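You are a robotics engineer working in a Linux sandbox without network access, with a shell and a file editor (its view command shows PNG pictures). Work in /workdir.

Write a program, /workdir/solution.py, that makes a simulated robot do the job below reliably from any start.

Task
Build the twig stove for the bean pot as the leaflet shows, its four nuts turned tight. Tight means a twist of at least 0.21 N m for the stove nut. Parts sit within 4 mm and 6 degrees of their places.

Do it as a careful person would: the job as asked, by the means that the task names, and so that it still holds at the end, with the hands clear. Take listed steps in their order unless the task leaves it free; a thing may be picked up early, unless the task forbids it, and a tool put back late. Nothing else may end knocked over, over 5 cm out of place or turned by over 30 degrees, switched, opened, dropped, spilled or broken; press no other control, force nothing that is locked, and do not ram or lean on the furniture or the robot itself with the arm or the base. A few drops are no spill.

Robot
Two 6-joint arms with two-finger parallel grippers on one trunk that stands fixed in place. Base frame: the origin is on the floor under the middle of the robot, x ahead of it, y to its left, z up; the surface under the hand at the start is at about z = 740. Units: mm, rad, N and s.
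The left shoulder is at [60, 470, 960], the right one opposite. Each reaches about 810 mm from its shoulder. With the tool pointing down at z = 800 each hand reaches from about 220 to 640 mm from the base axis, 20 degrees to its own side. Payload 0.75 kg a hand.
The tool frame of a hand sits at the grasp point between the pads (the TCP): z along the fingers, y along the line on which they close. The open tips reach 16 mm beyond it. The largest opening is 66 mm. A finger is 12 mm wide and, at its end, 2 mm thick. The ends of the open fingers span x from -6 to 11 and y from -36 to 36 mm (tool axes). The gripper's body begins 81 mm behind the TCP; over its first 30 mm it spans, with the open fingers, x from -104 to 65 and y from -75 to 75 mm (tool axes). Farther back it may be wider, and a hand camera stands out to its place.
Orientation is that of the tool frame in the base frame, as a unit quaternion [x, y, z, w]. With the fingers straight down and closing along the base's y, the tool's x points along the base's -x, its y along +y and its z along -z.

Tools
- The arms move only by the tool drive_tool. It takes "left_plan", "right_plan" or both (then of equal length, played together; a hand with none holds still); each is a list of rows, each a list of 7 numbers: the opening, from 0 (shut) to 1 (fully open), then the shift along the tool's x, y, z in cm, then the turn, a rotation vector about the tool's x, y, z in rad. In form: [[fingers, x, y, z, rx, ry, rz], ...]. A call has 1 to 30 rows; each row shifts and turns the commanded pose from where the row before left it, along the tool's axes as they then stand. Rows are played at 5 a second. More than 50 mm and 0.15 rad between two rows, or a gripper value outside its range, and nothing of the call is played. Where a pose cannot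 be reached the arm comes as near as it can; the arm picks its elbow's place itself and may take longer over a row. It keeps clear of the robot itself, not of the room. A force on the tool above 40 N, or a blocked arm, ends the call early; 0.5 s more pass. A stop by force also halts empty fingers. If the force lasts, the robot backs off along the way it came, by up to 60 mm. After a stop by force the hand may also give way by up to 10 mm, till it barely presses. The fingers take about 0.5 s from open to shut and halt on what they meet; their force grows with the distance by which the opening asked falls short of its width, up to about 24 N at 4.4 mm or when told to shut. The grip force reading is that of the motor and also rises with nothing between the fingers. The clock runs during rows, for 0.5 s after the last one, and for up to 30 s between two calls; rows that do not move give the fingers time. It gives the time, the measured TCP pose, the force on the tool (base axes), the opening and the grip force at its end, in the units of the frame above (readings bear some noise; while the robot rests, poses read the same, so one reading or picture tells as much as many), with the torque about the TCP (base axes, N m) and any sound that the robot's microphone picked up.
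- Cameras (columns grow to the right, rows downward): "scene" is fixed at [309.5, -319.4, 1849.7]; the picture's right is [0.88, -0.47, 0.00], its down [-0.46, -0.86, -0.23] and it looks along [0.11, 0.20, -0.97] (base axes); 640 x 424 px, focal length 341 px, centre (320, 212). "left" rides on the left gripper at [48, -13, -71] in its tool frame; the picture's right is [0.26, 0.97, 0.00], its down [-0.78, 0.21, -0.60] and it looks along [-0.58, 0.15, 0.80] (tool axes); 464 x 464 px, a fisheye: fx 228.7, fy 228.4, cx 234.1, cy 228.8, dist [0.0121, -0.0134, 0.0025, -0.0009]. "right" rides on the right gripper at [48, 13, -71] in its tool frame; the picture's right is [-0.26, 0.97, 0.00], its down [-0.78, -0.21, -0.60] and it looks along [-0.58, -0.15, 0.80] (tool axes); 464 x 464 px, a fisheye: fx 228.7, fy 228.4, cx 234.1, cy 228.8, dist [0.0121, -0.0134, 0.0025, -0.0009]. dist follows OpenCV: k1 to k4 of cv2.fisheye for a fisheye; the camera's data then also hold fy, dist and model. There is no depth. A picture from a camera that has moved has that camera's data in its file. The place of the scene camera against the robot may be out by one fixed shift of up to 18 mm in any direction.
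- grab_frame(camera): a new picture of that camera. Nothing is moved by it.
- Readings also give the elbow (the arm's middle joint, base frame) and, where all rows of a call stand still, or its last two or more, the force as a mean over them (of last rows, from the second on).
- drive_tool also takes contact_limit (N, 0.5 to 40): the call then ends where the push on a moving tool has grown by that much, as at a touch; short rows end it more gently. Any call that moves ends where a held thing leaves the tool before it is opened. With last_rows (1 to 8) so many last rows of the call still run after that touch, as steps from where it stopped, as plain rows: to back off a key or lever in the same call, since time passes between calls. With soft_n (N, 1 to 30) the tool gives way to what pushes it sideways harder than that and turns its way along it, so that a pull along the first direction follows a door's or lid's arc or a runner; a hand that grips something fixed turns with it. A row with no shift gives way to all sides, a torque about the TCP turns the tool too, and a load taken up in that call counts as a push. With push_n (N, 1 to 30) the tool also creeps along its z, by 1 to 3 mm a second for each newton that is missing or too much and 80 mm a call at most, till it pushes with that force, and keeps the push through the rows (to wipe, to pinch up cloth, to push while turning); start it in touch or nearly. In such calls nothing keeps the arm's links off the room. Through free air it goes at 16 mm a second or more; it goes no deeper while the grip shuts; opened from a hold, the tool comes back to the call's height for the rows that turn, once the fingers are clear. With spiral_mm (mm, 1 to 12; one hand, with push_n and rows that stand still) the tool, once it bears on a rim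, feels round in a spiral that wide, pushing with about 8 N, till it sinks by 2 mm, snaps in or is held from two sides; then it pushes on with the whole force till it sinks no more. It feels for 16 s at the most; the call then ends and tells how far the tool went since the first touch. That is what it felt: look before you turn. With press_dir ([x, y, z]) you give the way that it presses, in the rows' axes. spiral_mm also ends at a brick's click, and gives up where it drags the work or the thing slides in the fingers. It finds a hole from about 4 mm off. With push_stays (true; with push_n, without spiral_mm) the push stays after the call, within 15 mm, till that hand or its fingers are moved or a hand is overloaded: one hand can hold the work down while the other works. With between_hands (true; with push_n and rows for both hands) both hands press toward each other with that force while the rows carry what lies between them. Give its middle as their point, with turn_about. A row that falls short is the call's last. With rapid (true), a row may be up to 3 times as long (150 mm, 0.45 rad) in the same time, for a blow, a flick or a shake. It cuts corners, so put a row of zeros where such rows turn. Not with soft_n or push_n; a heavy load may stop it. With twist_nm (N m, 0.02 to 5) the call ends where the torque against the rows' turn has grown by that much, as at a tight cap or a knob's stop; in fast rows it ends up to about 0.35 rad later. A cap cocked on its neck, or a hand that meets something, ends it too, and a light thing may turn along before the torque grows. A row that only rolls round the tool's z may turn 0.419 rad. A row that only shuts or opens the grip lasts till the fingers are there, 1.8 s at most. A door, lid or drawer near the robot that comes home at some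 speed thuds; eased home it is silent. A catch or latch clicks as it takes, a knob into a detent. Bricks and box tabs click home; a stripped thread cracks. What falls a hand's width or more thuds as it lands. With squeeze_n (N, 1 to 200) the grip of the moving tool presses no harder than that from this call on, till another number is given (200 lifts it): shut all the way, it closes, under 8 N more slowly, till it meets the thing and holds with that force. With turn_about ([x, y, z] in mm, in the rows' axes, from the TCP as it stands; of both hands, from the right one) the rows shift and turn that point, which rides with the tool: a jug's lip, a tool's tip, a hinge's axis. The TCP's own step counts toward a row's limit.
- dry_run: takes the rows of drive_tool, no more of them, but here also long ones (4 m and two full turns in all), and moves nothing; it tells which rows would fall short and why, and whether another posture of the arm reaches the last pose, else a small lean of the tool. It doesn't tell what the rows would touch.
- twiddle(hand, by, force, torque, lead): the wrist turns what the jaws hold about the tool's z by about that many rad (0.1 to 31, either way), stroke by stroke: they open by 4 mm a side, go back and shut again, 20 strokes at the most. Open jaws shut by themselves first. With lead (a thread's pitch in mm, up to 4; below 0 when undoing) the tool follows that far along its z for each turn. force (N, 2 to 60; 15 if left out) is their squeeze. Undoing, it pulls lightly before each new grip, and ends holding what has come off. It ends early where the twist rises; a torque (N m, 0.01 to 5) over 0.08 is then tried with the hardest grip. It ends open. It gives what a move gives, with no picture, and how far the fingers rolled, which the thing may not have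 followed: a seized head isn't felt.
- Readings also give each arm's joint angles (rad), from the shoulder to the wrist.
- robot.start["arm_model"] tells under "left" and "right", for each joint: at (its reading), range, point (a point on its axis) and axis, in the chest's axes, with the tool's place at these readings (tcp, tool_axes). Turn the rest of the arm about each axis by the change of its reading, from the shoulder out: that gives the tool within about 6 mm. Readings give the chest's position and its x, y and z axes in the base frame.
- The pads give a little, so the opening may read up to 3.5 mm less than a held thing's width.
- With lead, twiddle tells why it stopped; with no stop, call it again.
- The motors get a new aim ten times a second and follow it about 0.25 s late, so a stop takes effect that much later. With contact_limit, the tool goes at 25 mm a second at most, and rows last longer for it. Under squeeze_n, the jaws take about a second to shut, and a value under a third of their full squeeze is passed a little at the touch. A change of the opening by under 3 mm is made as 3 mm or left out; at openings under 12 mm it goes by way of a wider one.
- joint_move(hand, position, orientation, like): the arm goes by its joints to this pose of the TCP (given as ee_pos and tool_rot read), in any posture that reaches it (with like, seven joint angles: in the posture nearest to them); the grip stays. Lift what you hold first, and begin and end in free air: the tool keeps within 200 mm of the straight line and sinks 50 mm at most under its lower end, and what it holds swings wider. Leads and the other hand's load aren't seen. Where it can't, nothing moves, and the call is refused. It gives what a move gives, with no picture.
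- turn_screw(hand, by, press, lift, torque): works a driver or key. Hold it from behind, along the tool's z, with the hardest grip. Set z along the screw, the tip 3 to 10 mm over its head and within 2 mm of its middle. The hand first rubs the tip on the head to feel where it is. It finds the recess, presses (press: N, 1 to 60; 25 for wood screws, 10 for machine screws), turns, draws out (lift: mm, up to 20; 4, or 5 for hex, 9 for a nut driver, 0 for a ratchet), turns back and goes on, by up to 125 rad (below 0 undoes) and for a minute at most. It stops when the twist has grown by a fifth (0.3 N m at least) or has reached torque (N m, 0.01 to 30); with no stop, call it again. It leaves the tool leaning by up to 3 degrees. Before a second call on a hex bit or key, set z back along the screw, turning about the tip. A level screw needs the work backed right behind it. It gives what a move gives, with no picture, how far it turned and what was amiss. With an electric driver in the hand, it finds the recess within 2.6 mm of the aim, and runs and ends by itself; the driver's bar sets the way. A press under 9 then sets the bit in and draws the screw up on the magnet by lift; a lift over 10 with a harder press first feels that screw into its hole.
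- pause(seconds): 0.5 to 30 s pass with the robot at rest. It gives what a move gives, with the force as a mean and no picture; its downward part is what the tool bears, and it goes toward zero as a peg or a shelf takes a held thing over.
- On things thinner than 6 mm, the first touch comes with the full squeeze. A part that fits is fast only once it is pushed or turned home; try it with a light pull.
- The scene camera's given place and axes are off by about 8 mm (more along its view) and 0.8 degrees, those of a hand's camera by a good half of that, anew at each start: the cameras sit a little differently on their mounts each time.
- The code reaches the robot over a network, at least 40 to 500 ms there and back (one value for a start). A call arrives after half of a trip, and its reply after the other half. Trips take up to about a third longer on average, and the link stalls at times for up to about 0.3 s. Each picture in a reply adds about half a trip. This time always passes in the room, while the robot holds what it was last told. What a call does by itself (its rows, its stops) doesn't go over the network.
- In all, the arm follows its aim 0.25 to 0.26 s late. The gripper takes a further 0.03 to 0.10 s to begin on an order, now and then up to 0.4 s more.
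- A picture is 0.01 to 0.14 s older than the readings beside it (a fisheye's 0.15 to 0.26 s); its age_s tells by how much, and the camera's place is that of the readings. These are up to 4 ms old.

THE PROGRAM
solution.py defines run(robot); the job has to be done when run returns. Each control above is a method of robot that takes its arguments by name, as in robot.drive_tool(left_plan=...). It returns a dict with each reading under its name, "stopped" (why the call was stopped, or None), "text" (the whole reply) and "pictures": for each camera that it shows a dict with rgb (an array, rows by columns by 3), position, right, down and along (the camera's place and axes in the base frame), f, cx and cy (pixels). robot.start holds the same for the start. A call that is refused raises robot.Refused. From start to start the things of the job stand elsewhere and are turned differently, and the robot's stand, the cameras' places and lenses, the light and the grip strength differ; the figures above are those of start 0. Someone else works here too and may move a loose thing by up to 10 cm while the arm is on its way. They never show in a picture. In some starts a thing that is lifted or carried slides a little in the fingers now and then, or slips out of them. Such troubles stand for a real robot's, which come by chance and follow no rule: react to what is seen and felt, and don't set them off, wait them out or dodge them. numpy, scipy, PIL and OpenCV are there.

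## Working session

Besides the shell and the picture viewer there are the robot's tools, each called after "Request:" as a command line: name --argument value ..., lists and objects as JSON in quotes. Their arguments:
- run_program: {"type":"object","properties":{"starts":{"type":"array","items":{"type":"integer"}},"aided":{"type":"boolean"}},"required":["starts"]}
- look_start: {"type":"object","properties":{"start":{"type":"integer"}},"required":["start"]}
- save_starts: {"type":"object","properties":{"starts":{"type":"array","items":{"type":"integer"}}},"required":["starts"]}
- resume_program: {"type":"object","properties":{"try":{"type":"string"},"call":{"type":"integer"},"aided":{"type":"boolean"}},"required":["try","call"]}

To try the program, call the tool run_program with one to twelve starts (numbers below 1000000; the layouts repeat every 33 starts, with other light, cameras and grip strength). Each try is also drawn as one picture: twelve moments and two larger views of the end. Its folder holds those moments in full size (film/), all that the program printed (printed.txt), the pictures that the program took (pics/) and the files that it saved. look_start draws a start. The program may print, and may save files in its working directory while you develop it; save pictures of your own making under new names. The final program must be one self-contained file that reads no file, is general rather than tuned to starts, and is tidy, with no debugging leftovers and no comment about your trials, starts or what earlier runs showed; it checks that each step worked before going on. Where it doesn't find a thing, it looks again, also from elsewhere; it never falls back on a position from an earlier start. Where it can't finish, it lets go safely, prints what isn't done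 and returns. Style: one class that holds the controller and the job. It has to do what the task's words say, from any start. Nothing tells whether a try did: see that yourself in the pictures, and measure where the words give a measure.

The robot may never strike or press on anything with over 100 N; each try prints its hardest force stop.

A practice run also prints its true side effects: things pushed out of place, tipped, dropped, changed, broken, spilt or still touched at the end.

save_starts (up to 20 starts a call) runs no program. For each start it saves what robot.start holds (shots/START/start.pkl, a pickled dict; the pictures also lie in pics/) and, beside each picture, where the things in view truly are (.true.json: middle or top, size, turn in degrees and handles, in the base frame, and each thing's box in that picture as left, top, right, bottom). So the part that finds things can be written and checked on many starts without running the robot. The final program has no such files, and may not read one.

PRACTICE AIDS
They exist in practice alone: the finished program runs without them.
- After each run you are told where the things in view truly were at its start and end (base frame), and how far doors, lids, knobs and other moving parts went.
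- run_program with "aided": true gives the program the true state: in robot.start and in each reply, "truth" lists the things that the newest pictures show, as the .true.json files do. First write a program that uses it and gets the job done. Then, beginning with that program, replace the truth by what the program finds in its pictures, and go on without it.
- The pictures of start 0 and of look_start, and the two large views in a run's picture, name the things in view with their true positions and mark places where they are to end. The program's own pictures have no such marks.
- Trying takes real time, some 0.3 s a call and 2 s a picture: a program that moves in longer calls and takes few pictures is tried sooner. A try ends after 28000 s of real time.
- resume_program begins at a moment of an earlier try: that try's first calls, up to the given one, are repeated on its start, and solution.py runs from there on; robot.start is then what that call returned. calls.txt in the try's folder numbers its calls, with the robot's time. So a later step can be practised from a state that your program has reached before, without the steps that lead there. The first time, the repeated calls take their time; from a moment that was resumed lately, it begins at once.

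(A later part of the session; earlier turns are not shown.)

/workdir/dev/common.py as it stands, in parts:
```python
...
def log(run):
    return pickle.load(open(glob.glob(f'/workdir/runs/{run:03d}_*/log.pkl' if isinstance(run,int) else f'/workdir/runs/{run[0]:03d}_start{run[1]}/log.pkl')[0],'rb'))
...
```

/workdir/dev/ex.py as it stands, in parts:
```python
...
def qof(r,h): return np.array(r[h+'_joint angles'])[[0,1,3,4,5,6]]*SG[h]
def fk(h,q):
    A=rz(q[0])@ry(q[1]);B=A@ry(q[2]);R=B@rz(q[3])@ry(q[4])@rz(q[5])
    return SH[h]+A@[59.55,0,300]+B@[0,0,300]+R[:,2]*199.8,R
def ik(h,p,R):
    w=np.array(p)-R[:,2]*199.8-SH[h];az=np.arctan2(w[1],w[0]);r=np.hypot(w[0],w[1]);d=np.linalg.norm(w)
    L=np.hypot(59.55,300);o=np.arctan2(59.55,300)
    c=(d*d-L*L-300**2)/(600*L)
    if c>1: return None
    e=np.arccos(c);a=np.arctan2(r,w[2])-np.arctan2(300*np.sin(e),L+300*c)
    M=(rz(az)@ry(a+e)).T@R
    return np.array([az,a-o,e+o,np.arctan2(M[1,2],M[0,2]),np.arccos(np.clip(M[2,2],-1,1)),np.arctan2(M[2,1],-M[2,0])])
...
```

```bash
cd /workdir/dev; python3 -c "import matplotlib; print(matplotlib.__version__)"; cat > s1.py <<'E'
from common import *
from ex import *
def qm(r,h):
    q0=qof(r,h);p=np.array(r[h+'_ee_pos']);f=fk(h,q0)[0]
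    J=np.array([(fk(h,q0+1e-4*e)[0]-f)/1e-4 for e in np.eye(6)]).T
    return q0+np.linalg.pinv(J)@(p-f-(np.array(r['chest position'])-[0,0,960]))
if __name__=='__main__':
  out=[]
  for s in(6,41):
    L=[r for n,r in log((8,s)) if n=='go'][1:]
    q0=ik(*L[0]['cmd']);out.append([( (ik(*r['cmd'])-q0)[0]*1000,(qm(r,'right')-ik(*r['cmd']))*1000,r['chest position']) for r in L[:41]])
  for a,b in zip(*out): print('%4.0f'%a[0],' '.join('%5.1f'%v for v in a[1]),'|',' '.join('%5.1f'%v for v in b[1]))
E
python3 s1.py
```

```text
   0  -1.6   9.3  -8.4  -0.1  10.8  -3.4 |  -1.5  -0.9  -0.1  -3.0   7.2  -1.4
  20   2.8   7.4  -6.0  -9.9   5.1   0.6 |  -0.8  -7.9  11.4  -6.1  -5.9  -2.4
  40   0.6   8.0  -8.6  -9.0   8.8  -3.4 |  -1.3 -10.1  11.9  -5.0  -6.2  -3.4
  42  -0.9   6.8  -7.6  -9.2   7.2  -1.4 |  -1.5  -1.8   1.7  -7.0  -0.6  -1.4
  44  -2.7   7.0  -9.3  -7.1   9.5  -3.4 |  -3.6  -3.0   1.2  -4.1  -1.5  -2.4
  45  -2.9   9.8 -14.1  -7.8  11.3  -3.4 |  -2.6  -4.3   2.6  -4.7  -1.8  -1.4
  46  -1.1   9.8 -13.8  -9.3  11.1  -2.4 |  -2.1  -4.3   2.6  -5.9  -2.4  -0.4
  47  -2.2   9.3 -13.1  -5.3   9.5  -3.4 |  -2.9  -5.3   3.5  -6.8  -3.4  -1.4
  48  -2.2   8.6 -12.1  -5.9   8.3  -2.4 |  -3.3   6.2 -15.8  -4.3  14.8   2.6
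  44   2.0  15.5 -20.7  -2.6  17.9   1.6 |   0.8  10.1 -19.6  -0.3  19.0  -0.4
  40   3.1  19.2 -21.5  -0.2  10.2   1.6 |   3.7  13.9 -15.5   0.1  11.3   1.6
  36   0.6  23.6 -25.6   2.0  13.9  -1.4 |   3.9  17.7 -19.2  -1.3  13.8   0.6
  32   0.5  28.0 -30.0   2.6  19.2   1.6 |   0.8  21.7 -21.7   2.7  15.2  -2.4
  28  -1.1  31.5 -27.1   5.1  18.4  -0.4 |   1.1  25.3 -22.9   2.8  17.4  -3.4
  24   1.9  34.7 -26.8  -0.3  19.2   2.6 |   4.6  28.6 -19.6  -2.6  13.9  -1.4
  20   1.1  37.1 -16.7  -0.8  11.1   0.6 |   4.3  32.2 -21.0  -1.1  13.7   0.6
  16  -0.8  40.4 -21.0   2.9  15.2  -0.4 |   5.2  34.4 -21.7   1.2  16.4   1.6
  12  -0.5  43.5 -24.7   3.6  21.4   0.6 |   2.4  37.8 -25.3  -0.4  19.1   0.6
   8   2.3  43.5 -28.2   1.9  19.9   0.6 |   5.4  36.4 -23.7   0.9  18.4   2.6
   4   1.6  42.0 -26.2   3.0  20.1  -0.4 |   4.9  32.3 -17.4  -1.9  12.8  -0.4
   0   2.0  36.4 -17.7   3.1  12.5  -0.4 |   5.4  36.3 -21.5  -0.1  16.6  -0.4
  -1   1.8  37.3 -18.7   4.5  13.5  -0.4 |   5.2  36.6 -22.2   1.2  17.3  -0.4
  -2   2.3  36.4 -18.4   2.3  13.7   0.6 |   4.9  36.8 -22.5   2.5  18.4  -1.4
  -3   2.7  36.7 -18.8   3.0  14.5   1.6 |   5.2  29.0 -11.9  -3.8   8.9   2.6
  -4   3.0  36.9 -18.7   3.8  15.1   0.6 |   6.0  29.8 -12.6  -2.8  10.3   3.6
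 -20   1.0  37.7 -20.3   1.2  14.1  -1.4 |   3.2  38.5 -28.5   1.2  20.5   4.6
 -40  -0.4  42.3 -29.6   3.0  24.0  -0.4 |   1.8  34.6 -26.6   5.1  19.4   3.6
 -36  -2.9  35.6 -21.0  -4.2  15.0  -0.4 |  -2.2  29.8 -16.8   1.1   9.7  -0.4
 -32   0.7  30.8 -16.7  -7.9  10.6   2.6 |  -0.7  24.8 -11.4  -2.7   5.5   0.6
 -28  -2.5  26.2 -11.7  -3.4   6.0  -0.4 |  -2.8  20.9  -9.3  -1.8   7.6  -1.4
 -24  -2.0  22.3 -14.6  -3.8  14.0  -0.4 |  -1.4  16.5  -8.0  -4.4   5.1  -0.4
 -20  -1.2  17.8 -10.5  -5.9  10.4  -1.4 |  -2.1  12.6 -11.9  -2.9   9.2   0.6
 -16   0.3  13.5  -5.9 -10.1   5.1   0.6 |  -0.4   8.8 -12.7  -6.6  10.2  -5.4
 -12  -3.0  10.3  -3.6  -3.9   3.0  -2.4 |  -3.4   5.3 -15.6  -5.0  13.0  -5.4
  -8  -3.5  11.4 -15.4  -1.4  14.1  -2.4 |  -1.8   1.4 -12.5  -3.8   9.2  -2.4
  -4  -1.0   9.3 -12.4  -4.8  10.2   0.6 |  -0.9   6.5 -16.8  -4.8  16.2  -1.4
   0  -2.2   5.9  -9.3  -3.3   6.1  -0.4 |  -3.9   3.1  -9.5  -3.2   5.2  -1.4
   0  -2.1   6.2  -9.4  -3.3   5.8  -0.4 |  -3.1   3.1  -9.3  -3.6   5.4  -1.4
   0  -2.1   6.2  -9.4  -3.3   5.8  -0.4 |  -3.0   3.4  -9.1  -3.6   5.5  -0.4
   0  -2.0   6.9 -10.4  -3.2   6.5  -0.4 |  -2.9   3.4  -8.4  -3.6   5.2  -0.4
   0  -1.7   9.2 -11.2  -2.1   6.1  -0.4 |  -1.5   4.0  -6.2  -3.0   5.2  -0.4Traceback (most recent call last):
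  File "<string>", line 1, in <module>
    import matplotlib; print(matplotlib.__version__)
    ^^^^^^^^^^^^^^^^^
ModuleNotFoundError: No module named 'matplotlib'
```

```bash
cd /workdir/dev; cat > s2.py <<'E'
from s1 import *
def jac(h,q):
    f,R=fk(h,q);J=[]
    for e in np.eye(6):
        g,S=fk(h,q+1e-4*e);J.append(np.r_[(g-f)/1000,Rot.from_matrix(S@R.T).as_rotvec()]/1e-4)
    return np.array(J).T
if __name__=='__main__':
  h='right'
  L=[r for n,r in log((8,41)) if n=='go'][1:]
  for r in L[:24]+L[41:70]:
    q=qm(r,h);qc=ik(*r['cmd']);tau=jac(h,q).T@np.r_[r[h+'_ft_force'],r[h+'_torque']]
    d=rz(-q[0])@(np.array(r[h+'_ee_pos'])-r['cmd'][1])
    print('%4.0f'%(qc[0]*1000),' '.join('%5.1f'%v for v in (q-qc)*1000),'|',' '.join('%5.2f'%v for v in tau[:5]),'|',' '.join('%4.1f'%v for v in d))
E
python3 s2.py
```

```text
 785  -1.5  -0.9  -0.1  -3.0   7.2  -1.4 |  0.34  1.75  3.71  0.09  2.77 | -1.3 -1.5  0.4
 805  -0.8  -7.9  11.4  -6.1  -5.9  -2.4 | -0.08  1.23  3.36 -0.15  2.66 | -0.9 -1.7  0.7
 825  -1.3 -10.1  11.9  -5.0  -6.2  -3.4 |  0.24  0.57  2.71 -0.07  2.41 | -0.9 -1.8  1.7
 827  -1.5  -1.8   1.7  -7.0  -0.6  -1.4 |  0.25  2.00  3.88  0.02  2.82 | -0.1 -2.3  0.3
 829  -3.6  -3.0   1.2  -4.1  -1.5  -2.4 |  0.19  0.26  0.83 -0.02  0.74 |  0.2 -2.8  1.1
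 830  -2.6  -4.3   2.6  -4.7  -1.8  -1.4 |  0.44  0.65  1.68  0.08  1.37 | -0.0 -2.4  1.4
 831  -2.1  -4.3   2.6  -5.9  -2.4  -0.4 | -0.13  0.85  1.81 -0.17  1.42 |  0.1 -2.4  1.4
 832  -2.9  -5.3   3.5  -6.8  -3.4  -1.4 | -0.10  0.32  1.25 -0.09  1.14 |  0.2 -3.0  1.6
 833  -3.3   6.2 -15.8  -4.3  14.8   2.6 |  0.07  1.50  3.25 -0.12  2.55 |  0.1 -2.7  1.3
 829   0.8  10.1 -19.6  -0.3  19.0  -0.4 | -0.01  0.10  1.02 -0.03  1.13 | -0.1  0.3  0.3
 825   3.7  13.9 -15.5   0.1  11.3   1.6 |  0.01 -1.60 -2.66  0.16 -1.78 |  0.6  1.9 -3.0
 821   3.9  17.7 -19.2  -1.3  13.8   0.6 |  0.00 -1.19 -2.00  0.10 -1.31 |  0.8  1.8 -3.9
 817   0.8  21.7 -21.7   2.7  15.2  -2.4 |  0.14 -1.34 -2.60  0.12 -1.87 |  1.0  0.9 -5.3
 813   1.1  25.3 -22.9   2.8  17.4  -3.4 | -0.04 -0.49 -1.61  0.07 -1.42 |  0.8  1.1 -6.8
 809   4.6  28.6 -19.6  -2.6  13.9  -1.4 | -0.32 -0.33 -2.90 -0.01 -2.75 |  0.8  1.9 -9.7
 805   4.3  32.2 -21.0  -1.1  13.7   0.6 |  0.06 -1.11 -3.80  0.12 -3.27 |  1.1  2.0 -11.2
 801   5.2  34.4 -21.7   1.2  16.4   1.6 |  0.33 -1.27 -4.02  0.22 -3.39 |  0.7  3.0 -12.1
 797   2.4  37.8 -25.3  -0.4  19.1   0.6 |  0.07 -0.86 -3.57  0.14 -3.15 |  0.8  1.1 -12.9
 793   5.4  36.4 -23.7   0.9  18.4   2.6 |  0.21 -0.74 -3.73  0.19 -3.43 |  0.7  3.0 -12.6
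 789   4.9  32.3 -17.4  -1.9  12.8  -0.4 |  0.11 -1.44 -4.27  0.12 -3.54 |  0.7  2.2 -12.3
 785   5.4  36.3 -21.5  -0.1  16.6  -0.4 |  0.06  0.09 -2.20  0.12 -2.35 |  0.7  2.8 -13.2
 784   5.2  36.6 -22.2   1.2  17.3  -0.4 |  0.41 -0.33 -2.57  0.21 -2.55 |  0.7  3.0 -13.1
 783   4.9  36.8 -22.5   2.5  18.4  -1.4 |  0.26  0.27 -1.88  0.14 -2.17 |  0.6  3.0 -13.2
 782   5.2  29.0 -11.9  -3.8   8.9   2.6 | -0.16 -0.45 -3.77 -0.00 -3.53 |  0.5  2.0 -12.1
 418   0.8   3.9   4.3   3.0  -2.9  -3.2 |  0.43 -0.06 -2.33  0.18 -1.25 | -0.9  0.7 -2.4
 438  -2.9 -11.5  13.8  -0.8 -10.5  -3.2 | -0.05  0.60  2.32 -0.14  0.94 | -2.1 -1.1 -0.4
 458  -2.6 -11.0  14.2   1.8  -8.6  -2.2 | -0.09  0.43  1.99 -0.25  0.84 | -2.6 -0.5 -0.5
 460  -1.4 -13.2  16.0  -0.1 -10.6  -1.2 |  0.17  0.42  2.17 -0.07  1.05 | -2.7 -0.5 -0.4
 462  -3.0  -4.4   7.5   3.1  -3.8  -3.2 | -0.10  0.53  2.29 -0.20  0.93 | -1.5 -0.4 -0.7
 463  -3.9  -5.1   7.9   2.2  -3.4  -4.2 | -0.12  0.26  1.45 -0.22  0.52 | -1.7 -0.8 -0.6
 464  -4.8  -6.1   8.1   1.2  -3.7  -5.2 | -0.02  0.74  2.03 -0.16  0.68 | -1.6 -1.3 -0.4
 465  -4.1  -7.2   8.9   0.9  -3.7  -4.2 | -0.02  0.79  2.45 -0.18  0.91 | -1.9 -1.1 -0.3
 466  -5.1  -7.7   8.9  -0.2  -4.3  -5.2 | -0.07  0.40  1.97 -0.19  0.81 | -1.7 -1.6 -0.1
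 462  -1.0  -4.3   4.5   3.9  -0.2  -3.2 |  0.10  0.48  1.77 -0.06  0.63 | -1.2  0.4  0.1
 458   0.7  -1.3   0.2   9.0   4.2  -4.2 | -0.26  0.29  0.39 -0.15  0.14 | -0.7  1.8  0.4
 454   2.6   3.5  -4.0   3.9   6.6  -2.2 | -0.06  0.47  0.01  0.03 -0.04 | -0.0  1.5 -0.0
 450   3.1   7.5  -8.5   5.6   4.2  -1.2 |  0.06 -0.04 -1.76  0.15 -0.85 |  1.9  1.9 -0.1
 446   1.7  11.6 -11.5  10.6   7.8  -4.2 |  0.02 -0.47 -2.30  0.14 -1.00 |  2.0  2.4 -0.5
 442   3.4  14.8 -11.1   6.4   5.9  -2.2 | -0.01  0.02 -2.49  0.08 -1.39 |  2.2  2.1 -1.6
 438   1.7  12.1 -10.2  10.0   6.1  -3.2 |  0.13 -0.01 -2.30  0.26 -1.28 |  1.9  2.3 -1.0
 434   3.4  13.9 -11.5   4.8   8.0   0.8 | -0.20  0.24 -2.09 -0.04 -1.28 |  1.9  1.8 -1.2
 430   1.2  14.8 -10.2   9.2   4.6  -4.2 | -0.02 -0.15 -2.26  0.14 -1.17 |  2.1  2.0 -1.8
 426  -2.3  13.2 -11.7  11.0   9.2  -7.2 |  0.20 -0.08 -2.33  0.25 -1.35 |  1.8  1.3 -0.9
 422   0.6  12.5  -8.2   8.5   6.4  -5.2 |  0.09 -0.20 -2.44  0.10 -1.27 |  1.2  1.7 -1.6
 418  -1.4  15.8 -11.5  11.9  10.3  -6.2 |  0.02  0.15 -2.03  0.10 -1.14 |  1.4  1.7 -1.7
 417  -0.4  10.4  -5.8   2.9   1.7   1.8 | -0.09  0.02 -2.28 -0.00 -1.25 |  1.4  0.4 -1.6
 416   0.2  11.0  -5.9   3.7   2.3   2.8 |  0.11  0.00 -2.35  0.10 -1.27 |  1.3  0.7 -1.8
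 415   1.3  11.8  -6.8   4.7   3.5   3.8 |  0.05  0.07 -1.83  0.14 -1.04 |  1.3  1.2 -1.8
 414   2.2  12.2  -7.1   5.7   4.1   4.8 |  0.13 -0.07 -2.01  0.19 -1.09 |  1.3  1.6 -1.8
 398  -0.5  13.5  -7.5   7.8   1.9  -2.2 |  0.11 -0.26 -2.33  0.13 -1.13 |  1.8  1.2 -2.1
 378  -1.5  11.2  -8.1  13.8   3.6  -6.2 | -0.08  0.26 -2.16  0.04 -1.34 |  1.7  1.9 -1.2
 382  -5.1   7.2  -2.9   8.1  -3.2 -10.2 | -0.05  0.02 -1.68 -0.01 -0.87 |  1.4 -0.1 -1.4
 386  -7.4   3.5   1.8   7.9  -5.9 -14.2 | -0.04 -0.04 -0.14 -0.16 -0.29 |  0.5 -0.8 -1.6
```

```bash
cd /workdir; ls; ls dev dev/src runs; wc -l dev/*.py dev/src/*.py; cat dev/src/a_head.py dev/src/b_shape.py
```

```text
dev
pics
runs
shots
solution.py
start0
view
dev:
__pycache__
b0.py
b1.pkl
b1.py
build.sh
common.py
ex.py
f1.py
geo.py
k1.py
lib.py
mv.py
s1.py
s2.py
src

dev/src:
a_head.py
b_shape.py
d_vision.py

runs:
002_start1
004_start0
005_start6
006_start6
007_start30
007_start6
008_start41
008_start6
   35 dev/b0.py
   26 dev/b1.py
   26 dev/common.py
   70 dev/ex.py
   36 dev/f1.py
   28 dev/geo.py
   18 dev/k1.py
  406 dev/lib.py
   46 dev/mv.py
   12 dev/s1.py
   13 dev/s2.py
   81 dev/src/a_head.py
  121 dev/src/b_shape.py
  204 dev/src/d_vision.py
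 1122 total
"""Builds the twig stove with two arms, guided by the hand cameras.

Lengths are in mm and angles in rad. A pose is a 4 x 4 matrix that takes points of a frame into
its parent's; a small change of pose is six numbers, a shift and a rotation vector.
"""
import itertools
from functools import cached_property

import cv2
import numpy as np
from scipy.spatial.transform import Rotation

cv2.setNumThreads(1)

DEG = np.pi / 180
X, Y, Z = np.eye(3)


# ------------------------------------------------------------------------------------- poses

def pose(place=(0, 0, 0), turn=None):
    result = np.eye(4)
    result[:3, 3] = place
    if turn is not None:
        result[:3, :3] = turn
    return result


def rotation(vector):
    return cv2.Rodrigues(np.asarray(vector, float))[0]


def rotation_vector(matrix):
    return Rotation.from_matrix(matrix[:3, :3]).as_rotvec()


def turned(vector):
    return pose(turn=rotation(vector))


def inverse(frame):
    return pose(-frame[:3, :3].T @ frame[:3, 3], frame[:3, :3].T)


def carry(frame, points):
    return np.asarray(points) @ frame[:3, :3].T + frame[:3, 3]


def from_change(change):
    return pose(change[:3], rotation(change[3:]))


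def to_change(frame):
    return np.r_[frame[:3, 3], rotation_vector(frame)]


def raised(frame, height):
    return pose((0, 0, height)) @ frame


def norm(vectors):
    return np.linalg.norm(vectors, axis=-1)


def unit(vectors):
    return vectors / (norm(vectors)[..., None] + 1e-12)


def adjoint(frame):
    """Takes a small change of pose from a frame into its parent."""
    result = np.kron(np.eye(2), frame[:3, :3])
    result[:3, 3:] = np.cross(frame[:3, 3], frame[:3, :3].T).T
    return result


def doubt(shift, turn, about=None):
    """Covariance of a pose; shift (mm) and turn (degrees) are deviations in the frame `about`."""
    spread = np.diag(np.r_[np.ones(3) * shift, np.ones(3) * turn * DEG] ** 2)
    return spread if about is None else adjoint(about) @ spread @ adjoint(about).T


# ------------------------------------------------------------------------------------ shapes

class Shape:
    """A solid of boxes (x0, x1, y0, y1, z0, z1) and rods (x, y, radius, z0, z1), less bores.

    Bores are given like rods. Rings (centre, axis, radius) are further outlines on its faces.
    """

    def __init__(self, boxes=(), rods=(), bores=(), rings=(), step=2.5):
        boxes = np.sort(np.array(boxes, float).reshape(-1, 3, 2))
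        self.low, self.high = boxes[..., 0], boxes[..., 1]
        self.rods = np.array(rods, float).reshape(-1, 5)
        self.bores = np.array(bores, float).reshape(-1, 5)
        self.rings = rings
        self.step = step
        corners = [self.low, self.high]
        for x, y, radius, z0, z1 in self.rods:
            corners.append([[x - radius, y - radius, z0], [x + radius, y + radius, z1]])
        corners = np.vstack(corners)
        self.bounds = np.array([corners.min(0), corners.max(0)])
        self.middle = self.bounds.mean(0)
        self.radius = norm(self.bounds[1] - self.middle)

    @staticmethod
    def _rod_distance(points, rods):
        across = np.hypot(points[:, None, 0] - rods[:, 0], points[:, None, 1] - rods[:, 1]) - rods[:, 2]
        along = np.maximum(rods[:, 3] - points[:, None, 2], points[:, None, 2] - rods[:, 4])
        outside = np.hypot(np.maximum(across, 0), np.maximum(along, 0))
        return (outside + np.minimum(np.maximum(across, along), 0)).min(1, initial=1e6)

    def distance(self, points):
        """Distance of each point from the surface, below zero inside."""
        beyond = np.maximum(self.low - points[:, None], points[:, None] - self.high)
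        boxes = norm(np.maximum(beyond, 0)) + np.minimum(beyond.max(2), 0)
        solid = np.minimum(boxes.min(1, initial=1e6), self._rod_distance(points, self.rods))
        return np.maximum(solid, -self._rod_distance(points, self.bores))

    def _line(self, start, end):
        count = max(1, round(norm(end - start) / self.step))
        share = (np.arange(count)[:, None] + 0.5) / count
        return start + share * (end - start), np.tile((end - start) / count, (count, 1))

    def _circle(self, centre, axis, radius):
        count = max(12, round(2 * np.pi * radius / self.step))
        angle = np.arange(count)[:, None] * 2 * np.pi / count
        first = np.roll(axis, 1)
        outward = np.cos(angle) * first + np.sin(angle) * np.cross(axis, first)
        return centre + radius * outward, np.cross(axis, outward) * 2 * np.pi * radius / count, outward

    @cached_property
    def creases(self):
        """Points on the solid's edges, each with the short piece of edge that it stands for."""
        pieces = []
        for low, high in zip(self.low, self.high):
            for axis, first, second in itertools.product(range(3), (0, 1), (0, 1)):
                start = np.where(np.roll([0, first, second], axis), high, low)
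                end = np.where(np.roll([1, first, second], axis), high, low)
                points, runs = self._line(start, end)
                pieces.append((points, runs, np.tile(np.roll(Y, axis), (len(points), 1))))
        for x, y, radius, *heights in np.vstack([self.rods, self.bores]):
            pieces += [self._circle(np.array([x, y, z]), Z, radius) for z in heights]
        points, runs, first = (np.vstack(column) for column in zip(*pieces))
        second = np.cross(unit(runs), first)
        filled = sum(self.distance(points + a * first + b * second) < 0
                     for a, b in itertools.product((-0.2, 0.2), repeat=2))
        rings = [self._circle(np.array(centre, float), axis, radius) for centre, axis, radius in self.rings]
        return (np.vstack([points[filled % 2 == 1]] + [ring[0] for ring in rings]),
                np.vstack([runs[filled % 2 == 1]] + [ring[1] for ring in rings]))

    def outline(self, eye):
        """The edges and rod flanks that show from this point."""
        pieces = [self.creases]
        for x, y, radius, z0, z1 in self.rods:
            away = np.hypot(eye[0] - x, eye[1] - y)
            if away > 1.2 * radius:
                for side in (-1, 1):
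                    angle = np.arctan2(eye[1] - y, eye[0] - x) + side * np.arccos(radius / away)
                    foot = np.array([x + radius * np.cos(angle), y + radius * np.sin(angle), 0])
                    pieces.append(self._line(foot + z0 * Z, foot + z1 * Z))
        points, runs = (np.vstack(column) for column in zip(*pieces))
        shown = ~self.hides(points, eye)
        return points[shown], runs[shown]

    @staticmethod
    def _through_circles(points, ways, rods):
        dx, dy = points[:, :1] - rods[:, 0], points[:, 1:2] - rods[:, 1]
        square = ways[:, :1] ** 2 + ways[:, 1:2] ** 2
        nearest = -(dx * ways[:, :1] + dy * ways[:, 1:2]) / square
        half = np.sqrt(np.maximum(nearest ** 2 - (dx * dx + dy * dy - rods[:, 2] ** 2) / square, 0))
        return nearest - half, nearest + half

    @staticmethod
    def _through_slabs(points, ways, low, high):
        enter, leave = 0.0, np.inf
        for axis in range(points.shape[1]):
            first = (low[:, axis] - points[:, axis, None]) / ways[:, axis, None]
            second = (high[:, axis] - points[:, axis, None]) / ways[:, axis, None]
            enter = np.maximum(enter, np.minimum(first, second))
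            leave = np.minimum(leave, np.maximum(first, second))
        return enter, leave

    def hides(self, points, eye, margin=-0.05):
        """Which points the solid, grown by the margin, hides from the eye."""
        ways = unit(eye - points) + 1e-9
        enter, leave = self._through_slabs(points, ways, self.bounds[:1] - margin, self.bounds[1:] + margin)
        hidden = (enter < leave)[:, 0]
        points, ways = points[hidden], ways[hidden]
        rods = self.rods + margin * np.array([0, 0, 1, -1, 1])
        box_in, box_out = self._through_slabs(points, ways, self.low - margin, self.high + margin)
        end_in, end_out = self._through_slabs(points[:, 2:], ways[:, 2:], rods[:, 3:4], rods[:, 4:])
        rod_in, rod_out = self._through_circles(points, ways, rods)
        enter = np.hstack([box_in, np.maximum(end_in, rod_in)])
        leave = np.hstack([box_out, np.minimum(end_out, rod_out)])
        struck = (enter < leave) & (enter < norm(eye - points)[:, None])
        for bore in self.bores - margin * np.array([0, 0, 1, 0, 0]):
            bore_in, bore_out = self._through_circles(points, ways, bore[None])
            struck &= (enter < bore_in) | (leave > bore_out)
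        hidden[hidden] = struck.any(1)
        return hidden
```

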